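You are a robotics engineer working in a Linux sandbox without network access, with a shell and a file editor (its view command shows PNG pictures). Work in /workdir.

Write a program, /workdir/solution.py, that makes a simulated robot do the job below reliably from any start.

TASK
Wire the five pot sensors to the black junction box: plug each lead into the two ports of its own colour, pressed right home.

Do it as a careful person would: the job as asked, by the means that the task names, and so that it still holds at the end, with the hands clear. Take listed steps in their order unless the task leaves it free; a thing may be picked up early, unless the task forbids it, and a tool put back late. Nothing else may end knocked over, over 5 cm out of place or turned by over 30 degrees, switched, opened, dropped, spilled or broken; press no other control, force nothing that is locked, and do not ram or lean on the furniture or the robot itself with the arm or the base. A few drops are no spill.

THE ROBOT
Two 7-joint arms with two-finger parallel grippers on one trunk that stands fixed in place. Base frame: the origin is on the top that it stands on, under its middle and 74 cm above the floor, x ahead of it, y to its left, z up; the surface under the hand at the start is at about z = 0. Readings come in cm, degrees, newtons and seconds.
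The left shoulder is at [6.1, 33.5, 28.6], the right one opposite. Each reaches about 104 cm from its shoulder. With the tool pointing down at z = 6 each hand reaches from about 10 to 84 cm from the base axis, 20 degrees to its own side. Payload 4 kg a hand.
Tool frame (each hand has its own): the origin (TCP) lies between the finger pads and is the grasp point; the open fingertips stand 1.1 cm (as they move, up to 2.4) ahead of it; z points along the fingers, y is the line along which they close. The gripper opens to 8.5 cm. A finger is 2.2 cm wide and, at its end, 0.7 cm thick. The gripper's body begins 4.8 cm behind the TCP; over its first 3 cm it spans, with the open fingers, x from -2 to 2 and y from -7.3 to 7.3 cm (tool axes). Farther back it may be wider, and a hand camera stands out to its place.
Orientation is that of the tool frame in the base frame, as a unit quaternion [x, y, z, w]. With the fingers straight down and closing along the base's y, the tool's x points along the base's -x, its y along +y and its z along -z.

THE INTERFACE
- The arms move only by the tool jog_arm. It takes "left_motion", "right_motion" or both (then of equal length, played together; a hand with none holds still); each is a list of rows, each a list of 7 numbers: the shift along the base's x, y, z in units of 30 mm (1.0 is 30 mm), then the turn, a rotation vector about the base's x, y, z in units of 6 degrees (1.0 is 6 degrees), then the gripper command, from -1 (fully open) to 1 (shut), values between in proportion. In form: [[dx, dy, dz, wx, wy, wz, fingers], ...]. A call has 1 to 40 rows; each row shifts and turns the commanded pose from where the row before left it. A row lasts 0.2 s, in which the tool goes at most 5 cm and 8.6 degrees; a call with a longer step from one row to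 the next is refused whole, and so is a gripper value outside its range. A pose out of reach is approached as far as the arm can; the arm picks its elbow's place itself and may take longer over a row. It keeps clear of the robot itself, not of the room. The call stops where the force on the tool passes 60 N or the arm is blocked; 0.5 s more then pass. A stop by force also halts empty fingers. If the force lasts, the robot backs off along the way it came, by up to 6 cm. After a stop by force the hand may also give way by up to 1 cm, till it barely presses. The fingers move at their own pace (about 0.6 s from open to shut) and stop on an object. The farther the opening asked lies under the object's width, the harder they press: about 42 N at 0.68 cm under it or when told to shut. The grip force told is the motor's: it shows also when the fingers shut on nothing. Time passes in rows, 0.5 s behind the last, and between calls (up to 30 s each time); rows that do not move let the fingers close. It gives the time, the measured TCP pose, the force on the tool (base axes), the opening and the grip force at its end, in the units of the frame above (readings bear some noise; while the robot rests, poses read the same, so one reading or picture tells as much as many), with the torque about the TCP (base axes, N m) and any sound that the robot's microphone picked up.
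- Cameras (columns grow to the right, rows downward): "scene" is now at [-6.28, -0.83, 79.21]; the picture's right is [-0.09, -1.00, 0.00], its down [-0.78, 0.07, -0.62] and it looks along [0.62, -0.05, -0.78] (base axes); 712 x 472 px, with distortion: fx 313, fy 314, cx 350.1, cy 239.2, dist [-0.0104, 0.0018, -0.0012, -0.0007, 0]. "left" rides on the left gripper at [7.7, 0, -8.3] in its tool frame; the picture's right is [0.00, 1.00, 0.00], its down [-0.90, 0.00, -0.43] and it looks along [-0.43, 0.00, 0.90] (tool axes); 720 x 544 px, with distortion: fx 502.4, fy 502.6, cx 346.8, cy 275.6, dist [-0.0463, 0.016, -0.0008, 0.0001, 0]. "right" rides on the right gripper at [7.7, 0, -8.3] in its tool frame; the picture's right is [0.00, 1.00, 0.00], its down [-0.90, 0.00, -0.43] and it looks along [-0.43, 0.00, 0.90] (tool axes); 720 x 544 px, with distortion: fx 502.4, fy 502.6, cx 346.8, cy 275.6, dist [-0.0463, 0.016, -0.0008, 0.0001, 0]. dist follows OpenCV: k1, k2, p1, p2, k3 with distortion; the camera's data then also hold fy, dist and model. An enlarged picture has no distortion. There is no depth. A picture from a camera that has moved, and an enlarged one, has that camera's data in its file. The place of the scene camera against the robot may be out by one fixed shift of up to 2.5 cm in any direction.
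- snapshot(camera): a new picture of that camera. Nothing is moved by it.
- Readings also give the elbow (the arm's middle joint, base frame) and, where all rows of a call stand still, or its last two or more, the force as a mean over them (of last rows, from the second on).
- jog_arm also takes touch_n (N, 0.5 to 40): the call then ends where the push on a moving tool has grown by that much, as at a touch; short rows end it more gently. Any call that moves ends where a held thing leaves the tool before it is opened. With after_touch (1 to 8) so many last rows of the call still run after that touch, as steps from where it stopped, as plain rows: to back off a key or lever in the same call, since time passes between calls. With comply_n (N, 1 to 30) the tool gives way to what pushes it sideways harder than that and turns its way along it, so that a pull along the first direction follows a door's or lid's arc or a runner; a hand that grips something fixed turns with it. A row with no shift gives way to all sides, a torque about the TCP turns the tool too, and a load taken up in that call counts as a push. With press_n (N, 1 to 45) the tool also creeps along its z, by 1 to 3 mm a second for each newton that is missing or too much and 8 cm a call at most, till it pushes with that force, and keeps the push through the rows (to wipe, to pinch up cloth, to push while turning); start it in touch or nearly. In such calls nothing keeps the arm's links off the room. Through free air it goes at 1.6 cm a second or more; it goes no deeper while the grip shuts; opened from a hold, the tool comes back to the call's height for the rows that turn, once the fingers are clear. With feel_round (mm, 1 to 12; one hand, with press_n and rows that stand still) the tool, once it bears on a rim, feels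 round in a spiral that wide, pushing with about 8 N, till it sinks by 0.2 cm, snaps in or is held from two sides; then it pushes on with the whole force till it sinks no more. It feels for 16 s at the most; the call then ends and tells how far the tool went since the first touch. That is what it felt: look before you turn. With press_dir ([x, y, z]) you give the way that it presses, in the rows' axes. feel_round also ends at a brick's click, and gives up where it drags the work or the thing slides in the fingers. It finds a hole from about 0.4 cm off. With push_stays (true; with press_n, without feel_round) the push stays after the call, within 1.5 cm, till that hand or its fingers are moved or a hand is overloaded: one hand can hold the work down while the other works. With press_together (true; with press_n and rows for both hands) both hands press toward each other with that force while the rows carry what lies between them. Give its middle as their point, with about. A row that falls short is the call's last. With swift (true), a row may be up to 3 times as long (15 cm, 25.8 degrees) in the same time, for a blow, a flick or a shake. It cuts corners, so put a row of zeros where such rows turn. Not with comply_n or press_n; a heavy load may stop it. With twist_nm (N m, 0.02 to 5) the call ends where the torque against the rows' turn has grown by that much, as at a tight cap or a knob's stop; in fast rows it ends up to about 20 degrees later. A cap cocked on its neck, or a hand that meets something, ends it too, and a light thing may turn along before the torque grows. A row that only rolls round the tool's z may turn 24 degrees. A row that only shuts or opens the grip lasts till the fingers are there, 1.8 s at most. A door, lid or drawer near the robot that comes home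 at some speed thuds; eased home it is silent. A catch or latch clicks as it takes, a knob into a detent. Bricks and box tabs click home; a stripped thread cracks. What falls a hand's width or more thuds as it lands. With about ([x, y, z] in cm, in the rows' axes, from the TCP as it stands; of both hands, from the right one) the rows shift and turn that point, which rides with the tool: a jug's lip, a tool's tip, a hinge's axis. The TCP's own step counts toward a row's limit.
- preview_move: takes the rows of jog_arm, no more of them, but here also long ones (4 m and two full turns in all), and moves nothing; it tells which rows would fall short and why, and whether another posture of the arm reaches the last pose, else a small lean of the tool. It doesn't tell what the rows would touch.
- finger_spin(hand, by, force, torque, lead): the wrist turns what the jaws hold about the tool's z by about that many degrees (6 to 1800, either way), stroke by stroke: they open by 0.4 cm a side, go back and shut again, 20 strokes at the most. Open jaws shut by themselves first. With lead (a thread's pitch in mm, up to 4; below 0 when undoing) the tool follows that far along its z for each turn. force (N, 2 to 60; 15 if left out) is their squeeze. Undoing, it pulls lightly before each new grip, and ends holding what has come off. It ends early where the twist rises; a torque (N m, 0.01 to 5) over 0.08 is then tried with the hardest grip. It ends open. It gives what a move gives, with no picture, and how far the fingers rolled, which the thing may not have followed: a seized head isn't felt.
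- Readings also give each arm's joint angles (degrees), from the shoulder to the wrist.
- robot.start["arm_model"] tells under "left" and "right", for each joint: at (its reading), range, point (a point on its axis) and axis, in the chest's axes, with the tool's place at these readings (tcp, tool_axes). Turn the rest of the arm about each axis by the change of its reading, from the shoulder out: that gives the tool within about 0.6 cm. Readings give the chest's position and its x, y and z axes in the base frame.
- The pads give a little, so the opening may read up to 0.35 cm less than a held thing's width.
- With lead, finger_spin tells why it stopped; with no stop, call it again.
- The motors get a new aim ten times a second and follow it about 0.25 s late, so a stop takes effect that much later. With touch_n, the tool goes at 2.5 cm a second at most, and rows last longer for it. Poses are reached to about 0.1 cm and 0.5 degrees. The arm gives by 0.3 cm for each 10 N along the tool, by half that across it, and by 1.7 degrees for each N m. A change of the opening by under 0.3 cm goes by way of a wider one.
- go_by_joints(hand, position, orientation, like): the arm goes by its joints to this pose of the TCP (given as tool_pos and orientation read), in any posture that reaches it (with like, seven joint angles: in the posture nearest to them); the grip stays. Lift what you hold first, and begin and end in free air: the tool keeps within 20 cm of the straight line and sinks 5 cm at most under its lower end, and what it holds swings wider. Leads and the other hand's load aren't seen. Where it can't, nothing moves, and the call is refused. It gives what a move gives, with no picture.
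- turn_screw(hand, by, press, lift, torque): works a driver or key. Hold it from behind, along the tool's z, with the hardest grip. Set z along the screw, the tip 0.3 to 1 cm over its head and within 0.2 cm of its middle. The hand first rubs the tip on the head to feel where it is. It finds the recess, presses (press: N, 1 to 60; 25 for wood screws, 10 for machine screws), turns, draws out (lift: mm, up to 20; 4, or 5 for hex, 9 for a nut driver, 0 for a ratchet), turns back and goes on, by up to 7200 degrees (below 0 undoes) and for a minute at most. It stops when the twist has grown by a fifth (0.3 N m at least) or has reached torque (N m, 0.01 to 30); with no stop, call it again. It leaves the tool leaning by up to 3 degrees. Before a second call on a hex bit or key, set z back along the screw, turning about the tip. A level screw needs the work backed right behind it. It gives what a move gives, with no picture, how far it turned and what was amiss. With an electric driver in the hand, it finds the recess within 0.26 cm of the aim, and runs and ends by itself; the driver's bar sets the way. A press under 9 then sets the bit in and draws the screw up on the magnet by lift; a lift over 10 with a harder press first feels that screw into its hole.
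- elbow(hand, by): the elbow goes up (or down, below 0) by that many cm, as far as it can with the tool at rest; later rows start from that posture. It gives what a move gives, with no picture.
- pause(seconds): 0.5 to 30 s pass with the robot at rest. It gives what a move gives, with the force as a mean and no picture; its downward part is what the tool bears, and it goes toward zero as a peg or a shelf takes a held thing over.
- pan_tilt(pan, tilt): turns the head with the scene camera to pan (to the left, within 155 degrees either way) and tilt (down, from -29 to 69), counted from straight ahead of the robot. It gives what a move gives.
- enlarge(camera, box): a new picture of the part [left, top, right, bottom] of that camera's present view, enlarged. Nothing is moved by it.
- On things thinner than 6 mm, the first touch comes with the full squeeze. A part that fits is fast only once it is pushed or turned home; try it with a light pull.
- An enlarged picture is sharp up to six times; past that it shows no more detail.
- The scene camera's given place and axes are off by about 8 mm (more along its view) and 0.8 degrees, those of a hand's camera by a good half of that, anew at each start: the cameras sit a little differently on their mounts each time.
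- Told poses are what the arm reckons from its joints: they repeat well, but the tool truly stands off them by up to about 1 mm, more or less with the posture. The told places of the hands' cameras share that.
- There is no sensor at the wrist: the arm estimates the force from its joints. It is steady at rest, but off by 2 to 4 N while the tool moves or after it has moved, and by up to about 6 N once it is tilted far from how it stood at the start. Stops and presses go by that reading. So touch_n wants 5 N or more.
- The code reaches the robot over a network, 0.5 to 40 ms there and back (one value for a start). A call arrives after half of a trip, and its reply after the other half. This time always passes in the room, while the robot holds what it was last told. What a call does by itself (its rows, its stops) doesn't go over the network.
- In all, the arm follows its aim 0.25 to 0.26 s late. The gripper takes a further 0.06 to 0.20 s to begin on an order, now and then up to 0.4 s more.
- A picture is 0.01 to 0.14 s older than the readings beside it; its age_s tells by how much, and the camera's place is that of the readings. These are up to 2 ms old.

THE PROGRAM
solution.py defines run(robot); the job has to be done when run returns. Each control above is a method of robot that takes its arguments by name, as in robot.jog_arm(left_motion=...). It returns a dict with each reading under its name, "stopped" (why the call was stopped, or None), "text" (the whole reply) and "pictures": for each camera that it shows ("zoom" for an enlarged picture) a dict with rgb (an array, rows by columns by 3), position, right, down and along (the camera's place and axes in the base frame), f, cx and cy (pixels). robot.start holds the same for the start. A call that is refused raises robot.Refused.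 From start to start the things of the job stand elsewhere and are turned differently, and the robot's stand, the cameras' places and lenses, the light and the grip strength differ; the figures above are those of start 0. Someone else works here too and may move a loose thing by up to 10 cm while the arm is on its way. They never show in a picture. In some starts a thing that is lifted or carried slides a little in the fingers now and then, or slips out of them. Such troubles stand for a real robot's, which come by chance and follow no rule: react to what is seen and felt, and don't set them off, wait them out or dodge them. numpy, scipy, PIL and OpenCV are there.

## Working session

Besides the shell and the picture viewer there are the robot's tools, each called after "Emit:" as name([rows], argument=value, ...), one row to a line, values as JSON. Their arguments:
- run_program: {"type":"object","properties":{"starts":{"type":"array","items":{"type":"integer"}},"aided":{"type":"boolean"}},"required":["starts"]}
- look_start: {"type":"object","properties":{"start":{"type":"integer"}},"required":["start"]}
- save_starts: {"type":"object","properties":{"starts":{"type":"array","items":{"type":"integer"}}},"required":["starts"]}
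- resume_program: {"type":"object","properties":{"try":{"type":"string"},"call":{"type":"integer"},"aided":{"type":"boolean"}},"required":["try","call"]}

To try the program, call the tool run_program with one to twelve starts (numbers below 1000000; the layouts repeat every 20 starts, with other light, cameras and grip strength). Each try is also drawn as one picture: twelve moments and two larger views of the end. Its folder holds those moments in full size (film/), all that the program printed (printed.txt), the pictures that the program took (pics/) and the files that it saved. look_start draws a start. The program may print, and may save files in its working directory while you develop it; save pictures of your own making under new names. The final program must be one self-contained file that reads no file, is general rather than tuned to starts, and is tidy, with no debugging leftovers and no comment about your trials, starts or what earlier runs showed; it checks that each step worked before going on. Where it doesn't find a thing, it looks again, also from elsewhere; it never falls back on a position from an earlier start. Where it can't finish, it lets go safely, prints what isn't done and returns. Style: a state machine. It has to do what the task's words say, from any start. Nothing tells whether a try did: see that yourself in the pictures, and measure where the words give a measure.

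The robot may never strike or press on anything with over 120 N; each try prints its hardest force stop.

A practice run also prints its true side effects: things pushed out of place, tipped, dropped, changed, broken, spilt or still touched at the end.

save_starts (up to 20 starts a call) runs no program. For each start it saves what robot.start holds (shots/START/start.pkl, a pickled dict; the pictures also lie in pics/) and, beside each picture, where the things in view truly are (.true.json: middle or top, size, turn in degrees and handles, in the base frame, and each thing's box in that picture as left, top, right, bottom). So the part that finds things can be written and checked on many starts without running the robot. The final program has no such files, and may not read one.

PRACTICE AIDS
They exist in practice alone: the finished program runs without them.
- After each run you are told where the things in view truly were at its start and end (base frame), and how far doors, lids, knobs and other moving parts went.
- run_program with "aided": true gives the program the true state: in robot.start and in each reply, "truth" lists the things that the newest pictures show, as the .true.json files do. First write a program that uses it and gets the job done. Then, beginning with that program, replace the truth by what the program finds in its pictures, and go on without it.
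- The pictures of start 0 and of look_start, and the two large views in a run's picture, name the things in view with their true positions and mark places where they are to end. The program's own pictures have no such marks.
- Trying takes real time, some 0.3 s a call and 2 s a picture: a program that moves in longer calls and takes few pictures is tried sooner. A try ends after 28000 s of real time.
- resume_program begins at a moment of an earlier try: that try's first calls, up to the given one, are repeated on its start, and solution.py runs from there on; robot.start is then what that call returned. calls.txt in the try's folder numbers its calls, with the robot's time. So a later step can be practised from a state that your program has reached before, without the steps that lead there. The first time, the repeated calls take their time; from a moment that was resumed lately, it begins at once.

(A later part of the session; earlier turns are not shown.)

```bash
cd /workdir && sed -n 600,1150p solution.py
```

```text
        fall = ndimage.correlate1d(profile, np.r_[np.ones(width), 0, -np.ones(width)] / width, mode="nearest")
        peak = (fall * (1 - 0.3 * np.abs(steps / steps[-1]))).argmax(1)
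        clear = (fall[np.arange(len(peak)), peak] > 0.3) & self.view.shows(points)
        fine = steps[peak, None] + np.linspace(-1, 1, 17) * max(0.07 * scale, 3)
        change = (np.diff(pick_out(self.rgb, pixels[:, None] + fine[..., None] * normals[:, None]), axis=1) ** 2).sum(2)
        along = ((fine[:, 1:] + fine[:, :-1]) / 2 * change).sum(1) / (change.sum(1) + 1e-9)
        return points[clear], normals[clear], (pixels + along[:, None] * normals)[clear], len(points)


def outline(plug, eye):
    """Points on a plug's outline as seen from `eye`, their outward directions, and which lie on the boot."""
    ray = plug.centre - eye
    side = unit(np.cross(plug.axis, ray))
    away = np.cross(side, plug.axis)
    marks = [(s * plug.axis + w * BODY_RADIUS * side, w * side, 0) for s in np.linspace(-1.1, 1.1, 9) for w in (-1, 1)]
    for rim in (BODY_END * plug.axis, -BODY_END * plug.axis):
        faces_camera = (ray + rim) @ rim < 0
        for angle in np.radians((-60, -50, -42, 42, 50, 60) if faces_camera else np.arange(-54, 55, 12)):
            out = np.sin(angle) * side + np.cos(angle) * away * (1 if faces_camera else -1)
            normal = np.cross(np.cross(plug.axis, out), ray)
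            marks.append((rim + (BODY_RADIUS - 0.04) * out, unit(normal * np.sign(normal @ rim)), 0))
    marks += [(s * plug.axis + w * (0.645 + 0.15 * s) * side, w * side, 1)
              for s in (-1.75, -1.9, -2.05, -2.2) for w in (-1, 1)]
    offsets, outward, on_boot = map(np.array, zip(*marks))
    return plug.centre + offsets, outward, on_boot


def fit_plug(sight, plug, prior):
    """Fit a plug's outline to a sight. `prior` gives further misfits, in standard deviations.
    Returns the plug and the share of its outline that the sight bears out."""
    for reach in (0.45, 0.25, 0.12):
        points, normals, seen, count = sight.edges(plug, reach)
        square = np.linalg.svd(plug.axis[None])[2][1:]

        def moved(x):
            R = turn(x[3:] @ square)
            return Plug(plug.centre + x[:3], R @ plug.axis), R

        def gaps(x):
            new, R = moved(x)
            pixels = sight.view.project(new.centre + (points - plug.centre) @ R.T)
            return ((pixels - seen) * normals).sum(1) / sight.view.scale(plug.centre)

        def misfit(x):
            gap = gaps(x) / 0.04
            return np.r_[np.sign(gap) * np.sqrt(np.log1p(gap ** 2)), prior(moved(x)[0]), x / 3]

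        x = least_squares(misfit, np.zeros(5), method="lm", max_nfev=120).x
        share = (np.abs(gaps(x)) < 0.09).sum() / count
        plug = moved(x)[0]
    return plug, share


def triangulate(places, plugs):
    """The plug that cameras at these places saw as these plugs; None if it cannot have stood still."""
    centres, axes = map(np.array, zip(*plugs))
    centre, rays = crossing(places, centres), unit(centres - places)
    if np.linalg.norm(np.cross(rays, centre - places), axis=1).max() > 0.25:
        return None
    normals = unit(np.cross(rays, axes))
    return Plug(centre, unit(np.linalg.solve(normals.T @ normals + 0.03 * np.eye(3), axes.mean(0))))


def lying_flat(plug):
    return [(plug.centre[2] - 0.7) / 0.05, plug.axis[2] / 0.03]


# --------------------------------------------------------------------------- keeping clear

HAND_BALLS = np.array([  # x, y, z in the tool frame, and radius
    [0, 2.0, 1.2, 1.2], [0, -2.0, 1.2, 1.2], [0, 3.0, -2.2, 2.0], [0, -3.0, -2.2, 2.0],
    [0, 4.6, -6.5, 2.2], [0, -4.6, -6.5, 2.2], [-1, 0, -10.5, 4.8], [8.2, 0, -10.4, 2.8],
    [5, 2.2, -16.2, 3.8], [5, -2.2, -16.2, 3.8], [0, 0, -19, 4.6], [0, 0, -25, 4.6], [0, 0, -31, 5.3]])
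TRUNK_BALLS = np.array([[-1.0, 0, z, 4.5] for z in range(4, 70, 6)] + [[-6.0, 0, 79, 9.0]])
SWIVELS = (0, 15, -15, 30, -30, 45, -45)
ARCH_HEIGHT, TETHER = 13.0, 34.0


class Trouble(Exception):
    """A step did not come off."""


class Planner(Rig):
    """Moves that keep the arms off the walls beside the table, the table, the board and each other."""

    def __init__(self, robot):
        super().__init__(robot)
        self.walls, self.board, self.clutter = {}, None, 0.0

    def balls(self, hand, q):
        """The arm as a chain of balls: the hand's first, those near the shoulder last."""
        p, R, points, _ = self.arm[hand].chain(q)
        share = np.linspace(0, 1, 7)[1:, None]
        centres = np.vstack([p + HAND_BALLS[:, :3] @ R.T, points[5] + share * (points[3] - points[5]),
                             points[3] + share * (points[1] - points[3]), points[0]])
        return centres, np.r_[HAND_BALLS[:, 3], [5.0] * 5, [6.0] * 4, [5.5] * 4]

    def gaps(self, hand, q, other):
        """Free space from the arm to the wall on its side, the table, the board, the trunk and the other arm's balls."""
        centres, radii = self.balls(hand, q)
        between = lambda c, r: (np.linalg.norm(centres[:, None] - c, axis=-1) - radii[:, None] - r).min()
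        return np.array([(SIDE[hand] * (self.walls[hand] - centres[:, 1]) - radii).min(), (centres[:, 2] - radii).min(),
                         (self.board.distance(centres) - radii).min(),
                         between(TRUNK_BALLS[:, :3], TRUNK_BALLS[:, 3]), between(*other) if other else np.inf])

    def other_balls(self, hand):
        return self.balls(OTHER[hand], self.joints(OTHER[hand]))

    def posture(self, hand, pose, other=None, swivels=SWIVELS):
        """The cost and the angles of the best posture for a pose; the cost is infinite if none is clear."""
        best = (np.inf, None)
        for swivel in swivels:
            q = self.arm[hand].posture(pose, swivel) if abs(swivel) / 15 < best[0] else None
            if q is None:
                continue
            gaps, margin = self.gaps(hand, q, other), self.arm[hand].margin(q)
            if margin < 4 or np.any(gaps < [0.7, -0.3, 0.3, 0.5, 1.0]):
                continue
            straight_wrist = max(32 - abs(np.degrees(q[5])), 0)
            cost = (abs(swivel) / 15 + max(20 - margin, 0) / 3 + straight_wrist / 3
                    + np.maximum([4, 0, 2, 4, 7] - gaps, 0).sum())
            best = min(best, (cost, q), key=lambda option: option[0])
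        return best

    def _leg_cost(self, hand, a, b, other, floor, anchor):
        """Seconds for a move by the joints, plus a charge for passing close to things or pulling a lead taut."""
        degrees = np.degrees(np.abs(b - a).max())
        shares = np.linspace(0, 1, int(degrees / 5) + 3)[:, None]
        postures = a + shares * (b - a)
        gaps = np.array([self.gaps(hand, q, other) for q in postures])
        least = np.minimum([3.0, floor, 3.0, 1.0, 3.0], np.minimum(gaps[0], gaps[-1]) - 0.3)
        path = np.array([self.arm[hand].chain(q)[0] for q in postures])
        excess = np.maximum(least - gaps.min(0), 0).sum()
        if anchor is not None:
            excess += max(np.linalg.norm(path - anchor, axis=1).max() - TETHER, 0)
        stray = np.linalg.norm(path - path[0] - shares * (path[-1] - path[0]), axis=1).max()
        sag = min(path[0, 2], path[-1, 2]) - path[:, 2].min()
        brushes = np.mean(self.board.distance(path, self.clutter) < 4)
        return 1 + degrees / 20 * (1 + 2 * brushes) + 100 * excess + 3 * max(stray - 15, sag - 3.5, 0)

    def route(self, hand, pose, floor, swivels, anchor):
        """Postures that lead to a pose with the hand at least `floor` over the table on the way."""
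        other, start = self.other_balls(hand), self.joints(hand)
        goal = self.posture(hand, pose, other, swivels)[1]
        if goal is None:
            raise Trouble(f"the {hand} hand cannot reach {np.round(pose[0])}")
        best = (self._leg_cost(hand, start, goal, other, floor, anchor), [goal])
        if best[0] > 1.5 + np.degrees(np.abs(goal - start).max()) / 20:
            here, height = self.pose(hand), max(floor + 3, ARCH_HEIGHT + 9)
            home = np.array([33.0, 24.0 * SIDE[hand], max(height, 28)])
            stations = [(np.r_[p[:2], max(p[2], height)], R) for p, R in (here, blend(here, pose, 0.5), pose)]
            stations += [(home, R) for R in (here[1], pose[1])]
            first, middle, last, home_first, home_last = [self.posture(hand, s, other)[1] for s in stations]
            for vias in ([first], [middle], [last], [home_first], [home_last], [first, last], [first, middle, last],
                         [first, home_last], [home_first, last], [home_first, home_last]):
                if all(q is not None for q in vias):
                    way = [start, *vias, goal]
                    cost = sum(self._leg_cost(hand, a, b, other, floor, anchor) for a, b in zip(way, way[1:]))
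                    best = min(best, (cost, way[1:]), key=lambda option: option[0])
        if best[0] > 150:
            raise Trouble(f"the {hand} hand has no clear way to {np.round(pose[0])}")
        return best[1]

    def glide(self, ways, **options):
        """Like `move`, but it has to arrive."""
        for _ in range(2):
            stopped = self.move(ways, **options)
            if stopped:
                raise Trouble(f"the move was stopped: {stopped}")
            ways = {hand: poses[-1:] for hand, poses in ways.items()
                    if np.linalg.norm(self.pose(hand)[0] - poses[-1][0]) > 1.0}
            if not ways:
                return
        raise Trouble(f"the {' and the '.join(ways)} hand fell short")

    def tuck_elbow(self, hand):
        """jog_arm lets the elbow drift outward, toward the wall: bring it up again."""
        arm, pose, other, way = self.arm[hand], self.pose(hand), self.other_balls(hand), []
        least = min(8, arm.margin(self.joints(hand)))
        for q in arm.untwisting(self.joints(hand)):
            if arm.margin(q) < least or self.gaps(hand, q, other)[3:].min() < 4:
                break
            way.append(q)
        for q in way[:5:-12][::-1]:
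            stopped = self.go_by_joints(hand, pose, q)
            if stopped:
                raise Trouble(f"the {hand} elbow was stopped: {stopped}")

    def swing(self, pivot, *goals, speed=18.0):
        """Take both hands through their goals, one on arcs round the other, so that a lead between them stays
        stretched: a slack one would hook over a gripper."""
        other, ways = OTHER[pivot], {hand: [] for hand in HANDS}
        for start, goal in zip(({hand: self.pose(hand) for hand in HANDS}, *goals), goals):
            first, last = (poses[other][0] - poses[pivot][0] for poses in (start, goal))
            for s in np.linspace(0, 1, 7)[1:]:
                span = (1 - s) * np.linalg.norm(first) + s * np.linalg.norm(last)
                chord = span * unit((1 - s) * unit(first) + s * unit(last))
                ways[pivot].append(blend(start[pivot], goal[pivot], s))
                ways[other].append((ways[pivot][-1][0] + chord, blend(start[other], goal[other], s)[1]))
        self.glide(ways, speed=speed)

    def facing(self, hand, position, azimuth):
        """The pose with the fingers straight down and as near that heading as the last joint allows."""
        limit = bearing(position - self.arm[hand].points[1]) - 38
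        return position, slant(min(wrapped(azimuth), limit), 0)

    def travel(self, hand, pose, floor=8.0, swivels=SWIVELS, anchor=None, near=(8, 15)):
        """Go to a pose in a sound posture; `anchor` is where the far end of a lead in this hand is fixed.
        Within the centimetres and degrees of `near` the tool goes straight."""
        here = self.pose(hand)
        if np.linalg.norm(pose[0] - here[0]) < near[0] and np.linalg.norm(rotvec(pose[1] @ here[1].T)) < np.radians(near[1]):
            return self.glide({hand: [pose]})
        route = self.route(hand, pose, floor, swivels, anchor)
        for q in route:
            station = pose if q is route[-1] else self.arm[hand].chain(q)[:2]
            try:
                stopped = self.go_by_joints(hand, station, q)
            except self.robot.Refused:
                stopped = self.move({hand: [station]})
            if stopped:
                raise Trouble(f"the {hand} hand was stopped: {stopped}")


# --------------------------------------------------------------------------- looking

class Eyes:
    """The cameras, with what is known of how they sit on their mounts."""

    def __init__(self, rig):
        self.rig = rig
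        self.mounts = {camera: np.zeros(6) for camera in (*HANDS, "scene")}
        self.first = {camera: View(picture, camera, np.zeros(6))
                      for camera, picture in rig.robot.start["pictures"].items()}
        self.discs, self.white, self.in_tool = [], {}, {}
        for hand in HANDS:
            p, R = rig.pose(hand)
            self.in_tool[hand] = R.T @ (self.first[hand].position - p), R.T @ self.first[hand].axes

    def snapshot(self, camera):
        return View(self.rig.call("snapshot", camera=camera)["pictures"][camera], camera, self.mounts[camera])

    def expected(self, hand, pose):
        """The hand's camera as it stands at that pose of the tool."""
        offset, axes = self.in_tool[hand]
        right, down, along = (pose[1] @ axes).T
        return View(dict(self.first[hand].picture, position=pose[0] + pose[1] @ offset,
                         right=right, down=down, along=along), hand, self.mounts[hand])

    def close_up(self, hand, point, radius):
        """An enlarged picture of what lies within `radius` of a point."""
        view = self.expected(hand, self.rig.pose(hand))
        half = min(radius * view.scale(point) / view.size[1], 0.49) * view.size
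        middle = np.clip(view.project(point), half + 1, view.size - half - 1)
        box = [int(v) for v in (*(middle - half), *(middle + half))]
        return View(self.rig.call("enlarge", camera=hand, box=box)["pictures"]["zoom"], hand, self.mounts[hand])

    def aimed(self, hand, axes, point, distance):
        """The pose with these axes in which the point shows, clear of the fingers, at that distance."""
        offset, camera = self.in_tool[hand]
        return point - axes @ (offset + distance * camera @ unit([0, -0.12, 1])), axes

    def sight(self, view, colour):
        return Sight(view.mounted(self.mounts[view.camera]), colour, self.white[view.camera])

    def note_discs(self, view, board):
        """Keep where the ports' discs show in a view, and their tints."""
        for i, port in enumerate(board.ports):
            centre = disc_centre(view, port, 0.7)
            if centre is not None:
                hue = np.median(tint(view.sample(centre + ring(24))), axis=0)
                self.discs.append((view, i, view.project(centre), hue))

    def calibrate(self, hand, board):
        """Fit the cameras' mounts and the board's place to the discs noted so far; returns the board."""
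        if sum(view.camera == hand for view, *_ in self.discs) < 14:
            raise Trouble(f"too few ports show in the {hand} hand's pictures")

        def misfit(x):
            ports, mounts = Board(*x[:3]).ports, dict(zip(HANDS, (x[3:9], x[9:])))
            views = {view: view.mounted(mounts[view.camera]) for view in {view for view, *_ in self.discs}}
            gaps = [views[view].project(ports[i]) - pixel for view, i, pixel, _ in self.discs]
            return np.r_[np.ravel(gaps), x[3:] * np.tile([1, 1, 1, 60, 60, 60], 2)]

        start = np.r_[board.origin[:2], board.yaw, self.mounts["left"], self.mounts["right"]]
        fit = least_squares(misfit, start, loss="soft_l1", x_scale="jac")
        if np.median(np.abs(fit.fun)) > 2.5:
            raise Trouble("the pictures of the board disagree")
        self.mounts.update(left=fit.x[3:9], right=fit.x[9:])
        gaps = np.linalg.norm(fit.fun[:-12].reshape(-1, 2), axis=1)
        self.discs = [disc for disc, gap in zip(self.discs, gaps) if gap < 12]
        return Board(*fit.x[:3])

    def name_ports(self):
        """Each port's colour; the white discs also give each camera's white."""
        boldest = [max((hue for _, i, _, hue in self.discs if i == port), key=np.linalg.norm, default=None)
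                   for port in range(len(PORTS))]
        if any(hue is None for hue in boldest):
            raise Trouble("a port was not seen")
        names = []
        for row in (np.array(boldest[:5]), np.array(boldest[5:])):
            hues = row - min(row, key=np.linalg.norm)
            misfit = np.linalg.norm(hues[:, None] - 0.8 * np.array(list(TINTS.values())), axis=-1)
            order = linear_sum_assignment(misfit)[1]
            if np.sum(order != misfit.argmin(1)) > 1:
                raise Trouble("the ports' colours are not clear")
            names += [list(TINTS)[k] for k in order]
        for hand in HANDS:
            whites = [hue for view, i, _, hue in self.discs if view.camera == hand and names[i] == "white"]
            if not whites:
                raise Trouble(f"the {hand} camera saw no white port")
            self.white[hand] = np.median(whites, axis=0).astype(np.float32)
        return names


# --------------------------------------------------------------------------- the job

GRIP_TILT = 35.0
SLANT_GRIP = Plug(np.array([0.62, 0.0, 1.88]), heading(90 - GRIP_TILT)[[0, 2, 1]])
PICK_OPENING, TAKE_OPENING, RELEASE_OPENING = 2.8, 4.0, 2.6
KEEP_AZIMUTH = {"left": -100.0, "right": 0.0}
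HANG_AZIMUTH = {"left": -140.0, "right": -10.0}
SPAN, CARRY, HOVER = 31.0, 48.0, 4.0
ROW = {"left": "junction box", "right": "sensor"}
PRESS = {"press_n": 24, "press_dir": [0, 0, -1]}
HOME, FLUSH, LANDED, CROWDED = 0.8, 0.89, 0.35, 0.3
WARY = {"speed": 1.2, "spin": 6, "touch_n": 8}
PATIENCE = 7


def is_slanted(grip):
    return angle_between(grip.axis, SLANT_GRIP.axis) < 20


def pose_for(grip, plug, azimuth):
    """The tool's pose, heading about `azimuth`, in which a plug held by that grip lies where `plug` is."""
    R = slant(azimuth, GRIP_TILT)
    R = turned_onto(R @ grip.axis, plug.axis) @ R
    return plug.centre - R @ grip.centre, R


def backed(pose, distance):
    return pose[0] - distance * pose[1][:, 2], pose[1]


def raised(pose, height):
    return pose[0] + height * UP, pose[1]


def straightened(R):
    """The nearest tool axes with the fingers straight down."""
    return turned_onto(R[:, 2], -UP) @ R


def upright(tip):
    return Plug(tip + PIN_END * UP, -UP)


def cable_toward(grip, azimuth):
    """Tool axes with the fingers straight down in which the held plug's cable leaves toward that azimuth."""
    return slant(azimuth if grip.axis[0] > 0 else azimuth + 180, 0)


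def hanging_pose(grip, spot, toward):
    """The pose from which a lead's free plug just touches the spot, with the cable leaving `toward` an azimuth."""
    rise = np.degrees(np.arcsin(grip.axis[2]))
    out, height = np.interp(rise, (0, 55), (7.7, 4.4)), np.interp(rise, (-20, 0, 55), (40.5, 39.7, 36.1))
    return spot - out * heading(toward) + height * UP, cable_toward(grip, toward)


def standing_grasp(plug, azimuth):
    """The pose in which the fingers take a plug that points down. They follow its lean only so far: they
    square it up as they shut, the camera must stay off the table, and the gripper off a hanging cable."""
    forward, sideways = (np.degrees(np.arcsin(plug.axis @ heading(azimuth + a))) for a in (0, 90))
    back, ahead, aside = (np.interp(plug.tip[2], (LANDED, 3), limits) for limits in ((12, 4), (10, 25), (10, 30)))
    R = turn(heading(azimuth) * np.radians(np.clip(sideways, -aside, aside)))
    R = R @ slant(azimuth, GRIP_TILT + np.clip(forward, -back, ahead))
    return plug.centre - R @ SLANT_GRIP.centre, R


def resting_pose(grip, spot, axes):
    """The pose with these axes in which a held plug lies just over the table, its pin at the spot."""
    plug = grip.carried((np.zeros(3), axes))
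    return np.r_[(spot - PIN_END * plug.axis - plug.centre)[:2], max(2.7, 0.3 - plug.tip[2])], axes


def watch_pose(spot, azimuth):
    """The pose from which a hand looks at the spot where it is to take a standing plug."""
    return spot - 9 * heading(azimuth) + 13 * UP, slant(azimuth, 30)


def flat_grasp(plug, azimuth, pitch, roll):
    """The pose in which the fingers take a lying plug from above, their tips just off the table."""
    R = slant(azimuth, pitch)
    R = turn(heading(azimuth) * np.radians(roll)) @ R
    lowest = np.abs(R[2]) @ [1.1, PICK_OPENING / 2 + 0.7, 2.4]
    return plug.centre + R[:, 2] * (lowest + (0.05 if pitch or roll else 0.25) - plug.centre[2]) / R[2, 2], R


class Job:
    """The state machine. The left hand serves the junction box and the right hand the sensors. A plug can
    only be pushed in from a slanted grip, which a hand takes while the other hand stands it on its pin."""

    def __init__(self, robot):
        self.rig = Planner(robot)
        self.eyes = Eyes(self.rig)
        self.names, self.stands = None, {}
        self.colour, self.azimuth = None, None
        self.held = {hand: None for hand in HANDS}
        self.seated, self.proud = set(), set()
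        self.seen = {}
        self.missed, self.teases = [], 0
        self.troubles, self.failures = Counter(), Counter()
        self.inspections = 0

    def run(self):
        state = self.survey
        while state:
            try:
                state = state()
            except (Trouble, self.rig.robot.Refused) as trouble:
                print(f"{self.colour or 'board'}, {state.__name__}: {trouble}")
                self.troubles[self.colour] += 1
                self.failures[state] += 1
                if state == self.finish:
                    break
                state = self.recover if self.troubles[self.colour] < 2 * PATIENCE else self.finish
        self.report()

    def report(self):
        missing = [f"the {colour} lead's {ROW[hand]} plug" for colour in TINTS for hand in HANDS
                   if (colour, hand) not in self.seated - self.proud]
        print("Not pressed home: " + ", ".join(missing) if missing else "All ten plugs are pressed home.")

    # ---- what is where

    def port(self, hand, colour=None):
        first = 5 if hand == "left" else 0
        return self.rig.board.ports[self.names.index(colour or self.colour, first)]

    def port_azimuth(self, hand, port):
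        """The box hand leans along its row over the empty ports, and out beyond the board as far as it can.
        The sensor hand leans back over the pots, and a little to the side where its wrist would else be too straight."""
        rig, yaw = self.rig, self.rig.board.yaw

        def cost(azimuth):
            poses = (pose_for(SLANT_GRIP, upright(port + offset), azimuth) for offset in (0, self.gate(hand, azimuth)))
            return max(rig.posture(hand, pose, None, (0,))[0] for pose in poses)

        first, step = (max(yaw - 120, -118), 10) if hand == "left" else (yaw, -15)
        return first + step * min(range(4), key=lambda k: 0.75 * k + cost(first + step * k))

    def gate(self, hand, azimuth):
        """From a port to the place, low and outside the board, by which the hand comes and goes: it then pushes
        the arches of earlier leads ahead of it, where from above it would come down into their loops."""
        return 10 * unit(SIDE[hand] * heading(self.rig.board.yaw) - heading(azimuth)) + 3.5 * UP

    def on_table(self, point):
        walls = self.rig.walls
        return self.rig.board.distance(point) > 0 and 12 < point[0] < 85 and walls["right"] < point[1] < walls["left"]

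    def holds_plug(self, hand):
        return self.rig.grip[hand] == 1 and 1.15 < self.rig.width(hand) < 1.65

    def holders(self):
        return [hand for hand in HANDS if self.held[hand]]

    def ends(self):
        return {(self.colour, hand) for hand in HANDS}

    def anchor(self, hand):
        """Where the other end of the lead in this hand is held or plugged in; None if it is free."""
        other = OTHER[hand]
        if self.held[other]:
            return self.rig.pose(other)[0]
        return self.port(other) + 3 * UP if (self.colour, other) in self.seated else None

    def note_plugs(self, view, colours):
        for colour in colours:
            plugs = self.eyes.sight(view, colour).lying(self.on_table)
            if len(plugs) > len(self.seen.get(colour, [])):
                self.seen[colour] = plugs

    def overviews(self, hand):
        """Poses from which the hand's camera covers its side of the table, and then the middle."""
        middle = self.rig.board.origin[1]
        y = middle + 41 * SIDE[hand]
        aims = ((57, y, -22), (40, y, -15), (28, middle / 2 + 10 * SIDE[hand], -5), (60, middle + 14 * SIDE[hand], -25))
        return [self.eyes.aimed(hand, slant(180, tilt), np.array([x, y, 0]), 44) for x, y, tilt in aims]

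    def choose_stand(self, taker):
        """A spot before the board where the taker can get at a standing plug, and the azimuth it comes from.
        The spots lie well to the left, which keeps the right elbow off the wall."""
        giver, rig, options = OTHER[taker], self.rig, []
        ys, azimuths = ((6, 2, -2), (-105, -120, -90)) if taker == "left" else ((16, 20, 12, 8), (40, 50, 30))
        for (i, x), (j, y), (k, azimuth) in product(enumerate((31, 28, 34)), enumerate(ys), enumerate(azimuths)):
            spot = np.array([x, y, 0.0])
            cost = 0.8 * (i + k) + 1.5 * j + 2 * max(8 - rig.board.distance(spot), 0)
            if cost < min([option[0] for option in options], default=np.inf):
                cost += rig.posture(taker, watch_pose(spot, azimuth))[0] / 2
                taking, q = rig.posture(taker, pose_for(SLANT_GRIP, upright(spot), azimuth))
                if q is not None and cost < np.inf:
                    hang = raised(hanging_pose(Plug(UP, -heading(0)), spot, azimuth + 180), 4)
                    options.append((cost + taking + rig.posture(giver, hang, rig.balls(taker, q))[0], spot, azimuth))
        if not options:
            raise Trouble("no room before the board")
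        return min(options, key=lambda option: option[0])[1:]

    def park(self, hand):
        """Take an empty hand out of the other arm's way."""
        place = [40.0, min(48, self.rig.walls["left"] - 17), 30] if hand == "left" else [36.0, -24, 30]
        self.rig.travel(hand, (np.array(place), slant(KEEP_AZIMUTH[hand], 0)), swivels=(20,) if hand == "left" else SWIVELS)

    # ---- states

    def survey(self):
        rig, eyes = self.rig, self.eyes
        rig.board, match = PortMap(eyes.snapshot("scene")).best()
        rig.walls = {hand: SIDE[hand] * max(SIDE[hand] * rig.board.origin[1] + 58, 43) for hand in HANDS}
        rig.set_both_fingers(TAKE_OPENING)
        rig.travel("right", (np.array([36.0, -24, 28]), slant(-60, 0)))
        if match < 0.3:
            rig.travel("left", (np.array([36.0, 34, 28]), slant(60, 0)))
            raise Trouble("the board does not show")
        eyes.discs.clear()
        wide = []
        for hand in HANDS:
            self.study_board(hand)
            first, second = self.overviews(hand)[:2]
            rig.travel(hand, first)
            wide.append(eyes.snapshot(hand))
            rig.glide({hand: [second]})
            wide.append(eyes.snapshot(hand))
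            edge, clearness = table_edge(wide[-1], SIDE[hand])
            if clearness > 0.15:
                rig.walls[hand] = edge + SIDE[hand]
        names = eyes.name_ports()
        for view in wide:
            self.note_plugs(view, TINTS)
        self.stands = {hand: self.choose_stand(hand) for hand in HANDS}
        self.names = names
        return self.next_lead

    def study_board(self, hand):
        """Find the board exactly, and with it how the hand's camera sits, from far and from near."""
        rig, eyes = self.rig, self.eyes
        middle = rig.board.ports.mean(0)
        outward = bearing(middle - rig.arm[hand].points[1]) + 180
        views = []
        for tilt, roll in ((30, 70), (15, 0), (30, -70))[::SIDE[hand]]:
            axes = slant(outward, -tilt) @ turn(UP * np.radians(roll))
            rig.travel(hand, eyes.aimed(hand, axes, middle, 35 + 2 * self.troubles[None]))
```

```bash
cd /workdir && sed -n 1150,1731p solution.py
```

```text
            rig.travel(hand, eyes.aimed(hand, axes, middle, 35 + 2 * self.troubles[None]))
            views.append(eyes.snapshot(hand))
        maps = [PortMap(view) for view in views]
        rig.board, match = max((ports.best() for ports in maps), key=lambda found: found[1])
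        if match < 0.3:
            raise Trouble(f"the board does not show to the {hand} hand")
        for view, ports in zip(views, maps):
            eyes.note_discs(view, ports.best(rig.board)[0])
        rig.board = eyes.calibrate(hand, rig.board)
        port = rig.board.ports[6 if hand == "left" else 2]
        near = pose_for(SLANT_GRIP, upright(port), self.port_azimuth(hand, port))
        rig.travel(hand, backed(near, 15))
        eyes.note_discs(eyes.snapshot(hand), rig.board)
        rig.glide({hand: [backed(near, 3)]})
        eyes.note_discs(eyes.snapshot(hand), rig.board)
        rig.glide({hand: [backed(near, 15)]})
        rig.board = eyes.calibrate(hand, rig.board)

    def next_lead(self):
        """The box's ports are filled from right to left, so that the box hand has no plug in its way."""
        self.missed, self.teases = [], 0
        self.failures.clear()
        for self.colour in self.names[5:]:
            if self.troubles[self.colour] < PATIENCE and not self.ends() <= self.seated - self.proud:
                return self.decide
        self.colour = None
        return self.inspect if self.inspections < 3 else self.finish

    def decide(self):
        holders, seated = self.holders(), self.ends() & self.seated
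        if self.troubles[self.colour] >= PATIENCE or max(self.failures.values(), default=0) >= 2 and holders:
            return self.set_down if holders else self.next_lead
        if not holders:
            if len(seated) == 2 and not seated & self.proud:
                return self.next_lead
            return self.regrip if seated else self.pick_up
        if len(holders) + len(seated) == 1:
            return self.hand_over
        if not all(is_slanted(self.held[hand]) for hand in holders):
            return self.lay_down
        return self.carry_to_port

    def search(self):
        rig = self.rig
        self.seen.pop(self.colour, None)
        for hand in HANDS:
            self.park(OTHER[hand])
            for pose in self.overviews(hand):
                if rig.posture(hand, pose, rig.other_balls(hand))[1] is not None:
                    rig.travel(hand, pose)
                    self.note_plugs(self.eyes.snapshot(hand), [self.colour])
                if self.seen.get(self.colour):
                    return self.pick_up
        raise Trouble("the lead is not to be seen")

    def best_grasp(self, hand, plugs, sight=None):
        """The plug that is easiest to take, and the pose for it. One whose cable runs under another lead
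        would lift that with it."""
        rig, best = self.rig, (np.inf, None, None)
        for plug in plugs:
            base = 3 * self.misses(plug) + 0.05 * np.linalg.norm(plug.centre - rig.pose(hand)[0])
            if sight:
                base += 12 * min(sight.clutter(plug), CROWDED + sight.crowding(plug, (1.5, 3.6), (0.6, 1.5)) / 2)
                base += 0.4 * max(20 - sight.free_length(plug), 0)
            for flip, pitch, roll in product((0, 180), (0, 14, -14), (0, 9, -9)):
                cost = base + 0.012 * flip + 0.25 * abs(pitch) + 0.5 * abs(roll)
                if cost < best[0]:
                    pose = flat_grasp(plug, bearing(plug.axis) + flip, pitch, roll)
                    cost += rig.posture(hand, pose, swivels=(0, 15 * -SIDE[hand]))[0]
                    if cost < best[0] and rig.posture(hand, raised(pose, 11))[1] is not None:
                        best = (cost, plug, pose)
        if best[1] is None:
            raise Trouble("no plug of the lead is within reach")
        return best[1:]

    def misses(self, plug):
        return sum(np.linalg.norm(plug.centre - place) < 1.5 for place in self.missed)

    def look_over(self, hand, plug, grasp):
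        """A sight of the whole lead from above."""
        rig = self.rig
        poses = [self.eyes.aimed(hand, grasp[1], plug.centre - reach * plug.axis, far)
                 for reach, far in ((7, 36), (3, 32))] + [raised(grasp, 20)]
        clear = [pose for pose in poses if rig.posture(hand, pose, rig.other_balls(hand))[0] < 6]
        rig.travel(hand, clear[0] if clear else raised(grasp, 11))
        return self.eyes.sight(self.eyes.snapshot(hand), self.colour)

    def pick_up(self):
        rig, eyes = self.rig, self.eyes
        if not self.seen.get(self.colour):
            return self.search
        plugs = self.seen[self.colour]
        hand = "left" if plugs[0].centre[1] > rig.board.origin[1] / 2 else "right"
        rig.set_fingers(hand, PICK_OPENING)
        plug, grasp = self.best_grasp(hand, plugs)
        if rig.posture(hand, raised(grasp, 6), rig.other_balls(hand))[0] > rig.posture(hand, raised(grasp, 6))[0]:
            self.park(OTHER[hand])
        wide = self.look_over(hand, plug, grasp)
        self.seen[self.colour] = wide.lying(self.on_table)
        if not self.seen[self.colour]:
            return self.search
        plug, grasp = self.best_grasp(hand, self.seen[self.colour], wide)
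        rig.travel(hand, raised(grasp, 6), near=(28, 25))
        sight = eyes.sight(eyes.close_up(hand, plug.centre, 4), self.colour)
        close = sight.lying(lambda point: np.linalg.norm(point - plug.centre) < 1.5)
        if not close:
            self.missed.append(plug.centre)
            raise Trouble("the plug is not where it was")
        plug, grasp = close[0], (grasp[0] + close[0].centre - plug.centre, grasp[1])
        if self.teases < 3 and (sight.clutter(plug) > CROWDED + 0.1 * self.teases or self.misses(plug) > self.teases):
            return self.tease(hand, plug, grasp, wide)
        self.missed.append(plug.centre)
        self.come_down(hand, grasp)
        self.take(hand, plug)
        self.seen.pop(self.colour)
        p, R = rig.pose(hand)
        y = np.clip(p[1] if hand == "right" else max(p[1], 38), rig.walls["right"] + 15, rig.walls["left"] - 15)
        way = [(p + 8 * UP, R), (np.array([min(p[0], 47), y, 33]), R), (np.array([33, y, CARRY]), straightened(R))]
        rig.glide({hand: way}, speed=14)
        return self.decide

    def come_down(self, hand, grasp):
        self.rig.glide({hand: [raised(grasp, 3), grasp]}, speed=8)
        if self.rig.pose(hand)[0][2] > grasp[0][2] + 0.3:
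            raise Trouble("a finger came down on something")

    def tease(self, hand, plug, grasp, sight):
        """Draw a crowded plug by its pin onto bare table."""
        rig = self.rig
        self.teases += 1
        p, R = grasp[0] + 2.55 * plug.axis, grasp[1]
        patch = plug.centre + level_grid((-3, -3), (3.1, 3.1), 0.3, -0.5)
        room = lambda way: sight.view.sample(patch + way, sight.wood).mean() + 0.005 * way @ plug.axis
        ways = [6 * heading(bearing(plug.axis) + angle) for angle in range(-90, 91, 30)]
        way = max((way for way in ways if rig.posture(hand, (p + way, R))[1] is not None), key=room, default=None)
        if way is None or rig.posture(hand, (p, R))[1] is None:
            self.teases = 3
            return self.pick_up
        rig.set_fingers(hand, 1.5)
        self.come_down(hand, (p, R))
        rig.set_fingers(hand, 0)
        rig.glide({hand: [(p + 1.5 * UP, R), (p + way + 1.5 * UP, R), (p + way + 0.1 * UP, R)]}, speed=6)
        rig.set_fingers(hand, PICK_OPENING)
        rig.glide({hand: [(p + way + 9 * UP, R)]})
        self.seen[self.colour] = [Plug(plug.centre + way, plug.axis)]
        return self.pick_up

    def free_plug(self, taker, height, good):
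        """The plug with its pin about that high over the taker's stand; None if it does not show or is not still.
        The third and nearest look is only for a `good` plug, since the hand might else touch its cable."""
        rig, eyes = self.rig, self.eyes
        spot, azimuth = self.stands[taker]
        plug, places, plugs = upright(spot + height * UP), [], []
        for radius, back, aside in ((9, None, None), (5, 9, 6), (4.5, 5, 0)):
            if plugs:
                p, R = backed(pose_for(SLANT_GRIP, Plug(plug.centre, -UP), azimuth), back)
                rig.glide({taker: [(p + aside * heading(azimuth + 90 * SIDE[taker]), R)]})
            view = eyes.close_up(taker, plug.centre, radius)
            plug = eyes.sight(view, self.colour).standing(plug.centre)
            places, plugs = places + [view.position], plugs + [plug]
            if plug and len(plugs) > 1:
                plug = triangulate(places, plugs)
            if not plug or not -1 < plug.tip[2] < height + 6:
                return None
            if len(plugs) == 2 and (plug.tip[2] > 2 * (height + LANDED) or not good(plug)):
                return plug
        ray = plug.centre - places[-1]
        return plug if plug.tip[2] > LANDED else Plug(plug.centre - ray * plug.tip[2] / ray[2], plug.axis)

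    def stand_up(self, giver, toward):
        """Land the free plug on its pin, and draw its cable away from the taker till it stands upright.
        Returns the plug, or None if it will not."""
        rig, taker = self.rig, OTHER[giver]
        spot, azimuth = self.stands[taker]
        ahead, hang = heading(azimuth), hanging_pose(self.held[giver], spot, toward)
        draw, depth = (8 if is_slanted(self.held[giver]) else 3) * ahead, 0.8
        rig.glide({giver: [raised(hang, 0.8)]}, speed=3)
        rig.glide({giver: [raised(hang, -depth)]}, speed=0.8)
        for attempt in range(4):
            if attempt:
                rig.glide({taker: [watch_pose(spot, azimuth)]})
            rig.glide({giver: [(hang[0] + draw - (depth + draw @ draw / 70) * UP, hang[1])]}, speed=2.5)
            rig.stay(giver, 3)
            self.check_grip(giver)
            good = lambda plug: plug.axis @ ahead < 0.12 + 0.03 * attempt and angle_between(plug.axis, -UP) < 18 + 2 * attempt
            plug = self.free_plug(taker, 0, good)
            if not plug:
                depth += 0.6
            elif angle_between(plug.axis, -UP) > 25:
                break
            elif plug.tip[2] > (LANDED if good(plug) else 2 * LANDED):
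                depth += plug.tip[2] + 0.2
            elif not good(plug):
                lean = plug.axis * [1, 1, 0]
                draw = capped(draw + capped(25 * lean + ahead, 7), 15)
                depth -= 6 * lean @ lean
            else:
                return plug
        return None

    def let_hang(self, giver, toward):
        """A cable that has kept a bend lets its plug only hang askew. Still the plug on the table and lift it
        gently; if its pin then points at the taker, turn the lead and do so again."""
        rig, taker = self.rig, OTHER[giver]
        spot, azimuth = self.stands[taker]
        good = lambda plug: plug.axis @ heading(azimuth) > -0.25 and plug.tip[2] > 1.5
        for swing in (0, 0, -50, 50):
            hang = hanging_pose(self.held[giver], spot, toward + swing)
            rig.glide({taker: [watch_pose(spot + HOVER * UP, azimuth)]})
            rig.glide({giver: [raised(hang, 1), raised(hang, -1)]}, speed=4, spin=15)
            rig.glide({giver: [raised(hang, HOVER)]}, speed=0.8)
            self.check_grip(giver)
            plug = self.free_plug(taker, HOVER, good)
            if plug and good(plug):
                return plug
        raise Trouble("the free plug does not come to rest where it can be taken")

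    def hand_over(self):
        rig = self.rig
        giver = self.holders()[0]
        taker = OTHER[giver]
        spot, azimuth = self.stands[taker]
        toward = HANG_AZIMUTH[giver] if is_slanted(self.held[giver]) else azimuth + 180
        hang = hanging_pose(self.held[giver], spot, toward)
        rig.set_fingers(taker, TAKE_OPENING)
        rig.travel(taker, watch_pose(spot, azimuth))
        if rig.pose(giver)[0][2] < 30:
            rig.glide({giver: [raised(hang, -3), raised(hang, 1.5)]}, speed=12)
            if giver == "right":
                rig.tuck_elbow(giver)
        else:
            rig.travel(giver, raised(hang, 8), floor=42)
        plug = self.stand_up(giver, toward) or self.let_hang(giver, toward)
        grasps = (standing_grasp(plug, azimuth + swing) for swing in (0, 12, -12, 24, -24))
        grasp = next((grasp for grasp in grasps if rig.posture(taker, grasp)[1] is not None), None)
        if grasp is None:
            raise Trouble("the free plug stands out of reach")
        rig.glide({taker: [backed(grasp, 5)]})
        rig.glide({taker: [grasp]}, speed=6)
        self.take(taker, plug)
        clear, apart = spot - 7 * heading(azimuth) + 16 * UP, unit(heading(max(azimuth, -85)) + 0.6 * UP)
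        if is_slanted(self.held[giver]):
            away = rig.facing(giver, clear + SPAN * apart, toward)
        else:
            away = clear + (SPAN + 2) * apart, hang[1]
        rig.swing(taker, {taker: (clear, slant(azimuth - 10, 15)), giver: away})
        rig.tuck_elbow("right")
        return self.decide

    def check_grip(self, hand):
        if not self.holds_plug(hand):
            raise Trouble(f"the {hand} hand does not hold the plug alone")

    def take(self, hand, plug):
        """Shut the fingers on a plug; they centre it and square it up between them."""
        self.rig.set_fingers(hand, 0)
        self.check_grip(hand)
        centre, axis = plug.seen_from(self.rig.pose(hand))
        self.held[hand] = Plug(centre * [1, 0, 1], unit(axis * [1, 0, 1]))

    def lay_down(self):
        """The hand with the poorer grip lays its plug between the stands, to take it anew from its own."""
        rig = self.rig
        hand = max(HANDS, key=lambda h: angle_between(self.held[h].axis, SLANT_GRIP.axis))
        keeper, spot = OTHER[hand], np.mean([spot for spot, _ in self.stands.values()], axis=0)
        toward = 85 * SIDE[keeper]
        down = resting_pose(self.held[hand], spot, cable_toward(self.held[hand], toward))
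        aside = rig.facing(keeper, spot + SPAN * heading(toward) + 14 * UP, toward + 180)
        rig.swing(keeper, {hand: raised(down, 10), keeper: raised(aside, 3)})
        rig.glide({hand: [down], keeper: [aside]}, speed=8)
        self.held[hand] = None
        rig.set_fingers(hand, TAKE_OPENING)
        rig.glide({hand: [raised(down, 7), (down[0] + [0, 4 * SIDE[hand], 14], down[1])]})
        return self.decide

    def port_pose(self, hand, offset):
        """The pose that has the tip of the hand's plug at that offset from its port."""
        return pose_for(self.held[hand] or SLANT_GRIP, upright(self.port(hand) + offset), self.azimuth)

    def gate_pose(self, hand):
        return self.port_pose(hand, self.gate(hand, self.azimuth))

    def lookout(self, hand):
        """The pose, clear of the arches, from which the hand looks at the board and goes down to its gate."""
        board = self.rig.board
        if hand == "right":
            return raised(self.gate_pose(hand), 11)
        return board.origin + board.axes @ [9, 19, 31], slant(max(board.yaw - 90, -100), 20)

    def following(self, pose, offset):
        """Goals for both hands: the left at that pose, the right with the lead's other plug a span away."""
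        return {"left": pose, "right": self.rig.facing("right", pose[0] + (SPAN - 2) * unit(offset), 15)}

    def tip_height(self, hand):
        return (self.held[hand].carried(self.rig.pose(hand)).tip - self.port(hand))[2]

    def carry_to_port(self):
        rig = self.rig
        hand, both = self.holders()[0], all(self.held.values())
        self.azimuth = self.port_azimuth(hand, self.port(hand))
        here, lookout = rig.pose(hand), self.lookout(hand)
        if both:
            p, R = blend(here, lookout, 0.3)
            rig.swing(hand, self.following((np.r_[p[:2], lookout[0][2]], R), (-3, -9, 1)), self.following(lookout, (-7, -7, 1)))
        else:
            rig.travel(hand, lookout, anchor=self.anchor(hand))
        self.check_grip(hand)
        rig.clutter = ARCH_HEIGHT
        if self.track_board(self.eyes.snapshot(hand)):
            return self.carry_to_port
        gate, over = self.gate_pose(hand), self.port_pose(hand, 2 * UP)
        if both:
            rig.swing(hand, self.following(gate, (-8, -5, 4)), self.following(over, (-8, -4.5, 3.5)), speed=14)
        else:
            rig.glide({hand: [gate, over]}, speed=14)
        return self.push_in

    def track_board(self, view):
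        """Follow the board if it has been moved; returns whether it had."""
        layers = {colour: self.eyes.sight(view, colour).coloured for colour in TINTS}
        ports = PortMap(view, [layers[name] for name in self.names])
        board, match = ports.best()
        moved = match > 0.12 and ports.match(self.rig.board) < 0.5 * match
        if moved:
            self.rig.board = board
            self.stands = {hand: self.choose_stand(hand) for hand in HANDS}
        return moved

    def line_up(self, hand):
        """Correct the port's place by its disc, and the grip if the plug has slid in the fingers."""
        board, grip = self.rig.board, self.held[hand]
        view = self.eyes.close_up(hand, self.port(hand) + 3 * UP, 5.5)
        lag = self.eyes.sight(view, self.colour).lag(grip.carried(self.rig.pose(hand)))
        if lag is not None and abs(lag) > 0.45:
            self.held[hand] = Plug(grip.centre - lag * grip.axis, grip.axis)
        centre = disc_centre(view, self.port(hand), 0.8)
        if centre is not None:
            self.rig.board = Board(*(board.origin + centre - self.port(hand))[:2], board.yaw)

    def sweep_port(self, hand, aim, start):
        """Touch down beside the hole and circle it, to push any cable off; returns the height of the touch."""
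        rig = self.rig
        beside = aim + 0.95 * heading(start)
        rig.glide({hand: [self.port_pose(hand, beside + 0.8 * UP)]}, speed=5)
        rig.move({hand: [self.port_pose(hand, beside - 0.6 * UP)]}, speed=1.2, touch_n=6)
        level = self.tip_height(hand)
        over = aim + (level + 0.08) * UP
        circle = [self.port_pose(hand, over + 1.2 * heading(start + angle)) for angle in range(0, 391, 30)]
        rig.move({hand: circle + [self.port_pose(hand, over)]}, speed=3, touch_n=12)
        rig.glide({hand: [self.port_pose(hand, over + 0.05 * UP)]}, speed=3)
        return level

    def rock(self, hand, degrees):
        """Lean the plug about its pin while pressing."""
        p, R = self.rig.pose(hand)
        pivot = self.held[hand].carried((p, R)).tip + 0.4 * UP
        lean = turn(heading(self.azimuth + 90) * np.radians(degrees))
        self.rig.move({hand: [(pivot + lean @ (p - pivot), lean @ R)]}, spin=8, **PRESS)

    def square_up(self, hand):
        """A plug that has turned in the fingers jams half way. Its pin is in the hole, which tells how far it
        has turned: lean the hand by as much."""
        pose, ahead = self.rig.pose(hand), heading(self.azimuth)
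        plug = self.held[hand].carried(pose)
        shift = (self.port(hand) - plug.tip) * [1, 1, 0]
        sine = plug.axis @ ahead + shift @ ahead / PIN_END
        lean = np.clip(np.degrees(np.arcsin(np.clip(sine, -1, 1))), -16, 20)
        axis = turn(heading(self.azimuth + 90) * np.radians(-lean)) @ -UP
        self.held[hand] = Plug(plug.tip + shift - PIN_END * axis, axis).seen_from(pose)
        self.rock(hand, lean)

    def push_in(self):
        rig = self.rig
        hand = self.holders()[0]
        for ahead, side in ((0, 90), (0, -90), (0.7, 90), (-0.7, -90)):
            self.line_up(hand)
            level = self.sweep_port(hand, ahead * heading(self.azimuth), self.azimuth + side)
            depth = lambda: level - self.tip_height(hand)
            self.check_grip(hand)
            rig.stay(hand, 3, feel_round=5, **PRESS)
            if 0.25 < depth() < FLUSH:
                self.square_up(hand)
            for lean in (-7, 14, -7):
                if 0.25 < depth() < FLUSH:
                    self.rock(hand, lean)
            if depth() >= HOME:
                return self.let_go
            rig.glide({hand: [raised(rig.pose(hand), 2 - self.tip_height(hand))]}, speed=4)
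        raise Trouble(f"the plug does not go into the {ROW[hand]} port")

    def seat(self, eye, colour, hand):
        """How a plug sits in its port as that camera sees it, and its lag."""
        port = self.port(hand, colour)
        sight = self.eyes.sight(self.eyes.close_up(eye, port + 2 * UP, 4), colour)
        port = disc_centre(sight.view, port, 0.6, least=0.45)
        return (Seat.HIDDEN, 0.0) if port is None else sight.seat(port)

    def note_seat(self, end, seat):
        if seat == Seat.PROUD:
            self.proud.add(end)
        elif seat != Seat.HIDDEN:
            self.proud.discard(end)
        if seat == Seat.OUT:
            self.seated.discard(end)

    def back_off(self, hand):
        """Draw the open fingers off a plug. Returns whether a loop of cable held the hand back; it has then
        left the plug upward."""
        rig, pose = self.rig, self.rig.pose(hand)
        rig.move({hand: [backed(pose, 1.5)]}, speed=10)
        caught = rig.move({hand: [backed(pose, 5)]}, **WARY)
        if caught:
            rig.move({hand: [raised(pose, 4)]}, **WARY)
        return bool(caught)

    def let_go(self):
        hand = self.holders()[0]
        end = self.colour, hand
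        self.check_grip(hand)
        self.held[hand] = None
        self.seated.add(end)
        self.failures.clear()
        self.rig.set_fingers(hand, RELEASE_OPENING)
        caught = self.back_off(hand)
        self.note_seat(end, self.seat(hand, *end)[0])
        self.withdraw(hand, caught)
        if end not in self.seated:
            raise Trouble(f"the plug has not stayed in the {ROW[hand]} port")
        if hand == "left":
            self.park(hand)
        return self.decide

    def withdraw(self, hand, caught=False):
        """Leave the board by the gate. A pull tells that a loop of cable has caught on the hand: then go back
        and try over the board, with the fingers straight down so that the loop slides off. A held plug would
        lock such a loop between the fingers, so it is put down first."""
        rig, (p, R) = self.rig, self.rig.pose(hand)
        gate = np.r_[self.gate_pose(hand)[0][:2], p[2]], R
        ways = [] if caught else [[gate, blend(gate, self.lookout(hand), 1 if hand == "right" else 0.7)]]
        across = ((p - rig.board.origin) @ rig.board.axes)[1]
        for place in ([2.6, across / 2], [2.6 - 7 * SIDE[hand], across], [2.6, across - 9], [2.6, across + 9]):
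            top = rig.board.origin + rig.board.axes @ [*place, 27]
            tops = (blend((top, straightened(R)), (top, R), s) for s in (0, 0.25, 0.5, 0.75))
            ways += [[(np.r_[top[:2], p[2] + 4], axes), (top, axes)] for top, axes in tops
                     if rig.posture(hand, (top, axes), None, (0,))[0] < 3][:1]
        for way in ways[:bool(self.held[hand])] + ways:
            if not rig.move({hand: way}, **WARY):
                return
            rig.glide({hand: [(p, R)]}, speed=8)
            if self.held[hand]:
                rig.move({hand: [self.port_pose(hand, 2 * heading(rig.board.yaw + 180) + 0.3 * UP)]}, **WARY)
                self.held[hand] = None
                rig.set_fingers(hand, RELEASE_OPENING)
                rig.glide({hand: [(p, R)]}, speed=8)
        raise Trouble(f"a lead has caught on the {hand} hand")

    def regrip(self):
        """Take hold of a plug in its port: to press it home if it stands proud or leans, or to draw it out if
        the other plug is loose, since the lead then has to go through the hands anew."""
        rig = self.rig
        end = min(self.ends() & self.proud or self.ends() & self.seated)
        hand, wired = end[1], self.ends() <= self.seated
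        self.troubles[self.colour] += 1
        self.azimuth = self.port_azimuth(hand, self.port(hand))
        self.park(OTHER[hand])
        rig.set_fingers(hand, PICK_OPENING)
        rig.travel(hand, self.lookout(hand))
        if self.track_board(self.eyes.snapshot(hand)):
            return self.regrip
        rig.glide({hand: [self.gate_pose(hand), backed(self.port_pose(hand, -UP), 5)]}, speed=14)
        seat, lag = self.seat(hand, *end)
        self.note_seat(end, seat)
        if end in (self.proud if wired else self.seated) and self.take_from_port(hand, lag):
            if wired:
                return self.press_again(hand, lag)
            rig.glide({hand: [self.port_pose(hand, 2 * UP)]}, speed=3)
            rig.glide({hand: [backed(rig.pose(hand), 4)]})
        self.withdraw(hand)
        return self.recover if self.held[hand] else self.decide

    def take_from_port(self, hand, lag):
        """Shut the fingers on the plug in the hand's port; returns whether they hold it. A cable may lie in
        their way, or the port may be empty."""
        rig, start = self.rig, self.rig.pose(hand)
        depth = (PIN_END - BODY_END - np.clip(lag, 0, 1)) * UP
        if not rig.move({hand: [self.port_pose(hand, -depth)]}, **WARY):
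            rig.set_fingers(hand, 0)
            if rig.width(hand) > 0.8:
                self.take(hand, upright(self.port(hand) - depth))
            self.note_seat((self.colour, hand), Seat.OUT)
        if not self.held[hand]:
            rig.set_fingers(hand, PICK_OPENING)
            rig.glide({hand: [start]}, speed=10)
        return bool(self.held[hand])

    def press_again(self, hand, lag):
        """Rock the plug home. One that seemed to stand high and yet does not sink leans away from the camera."""
        height = self.tip_height(hand)
        for lean in (0, 5, -10, 5):
            self.rock(hand, lean)
        if lag > PLAIN_LAG and height - self.tip_height(hand) < 0.12:
            self.rock(hand, -min(20 * lag, 9))
        return self.let_go

    def recover(self):
        """Take stock of what the hands still hold, and bring them to where the next step can begin."""
        rig = self.rig
        rig.call("pause", seconds=1)
        for hand in HANDS:
            if not (self.held[hand] and self.holds_plug(hand)):
                self.held[hand] = None
                rig.set_fingers(hand, PICK_OPENING)
            pose = rig.pose(hand)
            if pose[0][2] < 15:
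                clear = backed(raised(pose, 2 if self.held[hand] else 0), 6)
                rig.move({hand: [raised(pose, 2 if self.held[hand] else 0), clear,
                                 raised(clear, max(17 - clear[0][2], 0))]}, speed=10)
        if not self.names:
            return self.survey if self.troubles[None] < 3 else self.finish
        if not self.colour:
            return self.next_lead
        holders = self.holders()
        if len(holders) == 1:
            self.park(OTHER[holders[0]])
            if self.anchor(holders[0]) is None and rig.pose(holders[0])[0][2] < CARRY - 3:
                self.lift(holders[0])
        return self.decide

    def lift(self, hand):
        """Raise a lead on the hand's own side till its free end hangs clear."""
        p, R = self.rig.pose(hand)
        R = straightened(R)
        self.rig.glide({hand: [(np.array([min(p[0], 45), p[1], CARRY - 3]), R), (np.array([33, 28 * SIDE[hand], CARRY]), R)]},
                       speed=12)

    def set_down(self):
        """Lay what the hands hold on the table before the board."""
        rig = self.rig
        self.failures.clear()
        holders, downs = self.holders(), {}
        across = SPAN / 2 if len(holders) == 2 else 6
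        for hand in holders:
            R = slant(KEEP_AZIMUTH[hand], 0) if is_slanted(self.held[hand]) else rig.pose(hand)[1]
            downs[hand] = resting_pose(self.held[hand], rig.board.origin + rig.board.axes @ [-17, across * SIDE[hand], 0], R)
        above = {hand: raised(down, np.clip(rig.pose(hand)[0][2], 16, 26)) for hand, down in downs.items()}
        if len(holders) == 2:
            rig.swing("left", above, speed=12)
        rig.glide({hand: [above[hand], raised(down, 2)] for hand, down in downs.items()}, speed=12)
        rig.move({hand: [down] for hand, down in downs.items()}, speed=4)
        self.held = {hand: None for hand in HANDS}
        rig.set_both_fingers(TAKE_OPENING)
        rig.glide({hand: [raised(down, 16)] for hand, down in downs.items()})
        return self.decide

    def inspect(self):
        """Look under every plug's foot once more, since later leads may have tugged at it."""
        rig = self.rig
        self.inspections += 1
        seats = dict.fromkeys(sorted(self.seated), Seat.HIDDEN)
        for eye, swings in (("right", (-2, -10)), ("right", (-34, -28)), ("left", (-57, -69))):
            doubtful = [end for end in seats if seats[end] != Seat.HOME]
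            if doubtful:
                self.park(OTHER[eye])
                middle = rig.board.ports.mean(0)
                poses = [self.eyes.aimed(eye, slant(rig.board.yaw + swing, 39), middle, 38) for swing in swings]
                rig.travel(eye, min(poses, key=lambda pose: rig.posture(eye, pose, rig.other_balls(eye))[0]))
                self.track_board(self.eyes.snapshot(eye))
            for end in doubtful:
                seats[end] = min(seats[end], self.seat(eye, *end)[0])
        for end, seat in seats.items():
            self.note_seat(end, seat)
        return self.next_lead if {Seat.PROUD, Seat.OUT} & set(seats.values()) else self.finish

    def finish(self):
        if self.holders():
            self.set_down()
        for hand in HANDS:
            self.park(hand)


def run(robot):
    Job(robot).run()
```

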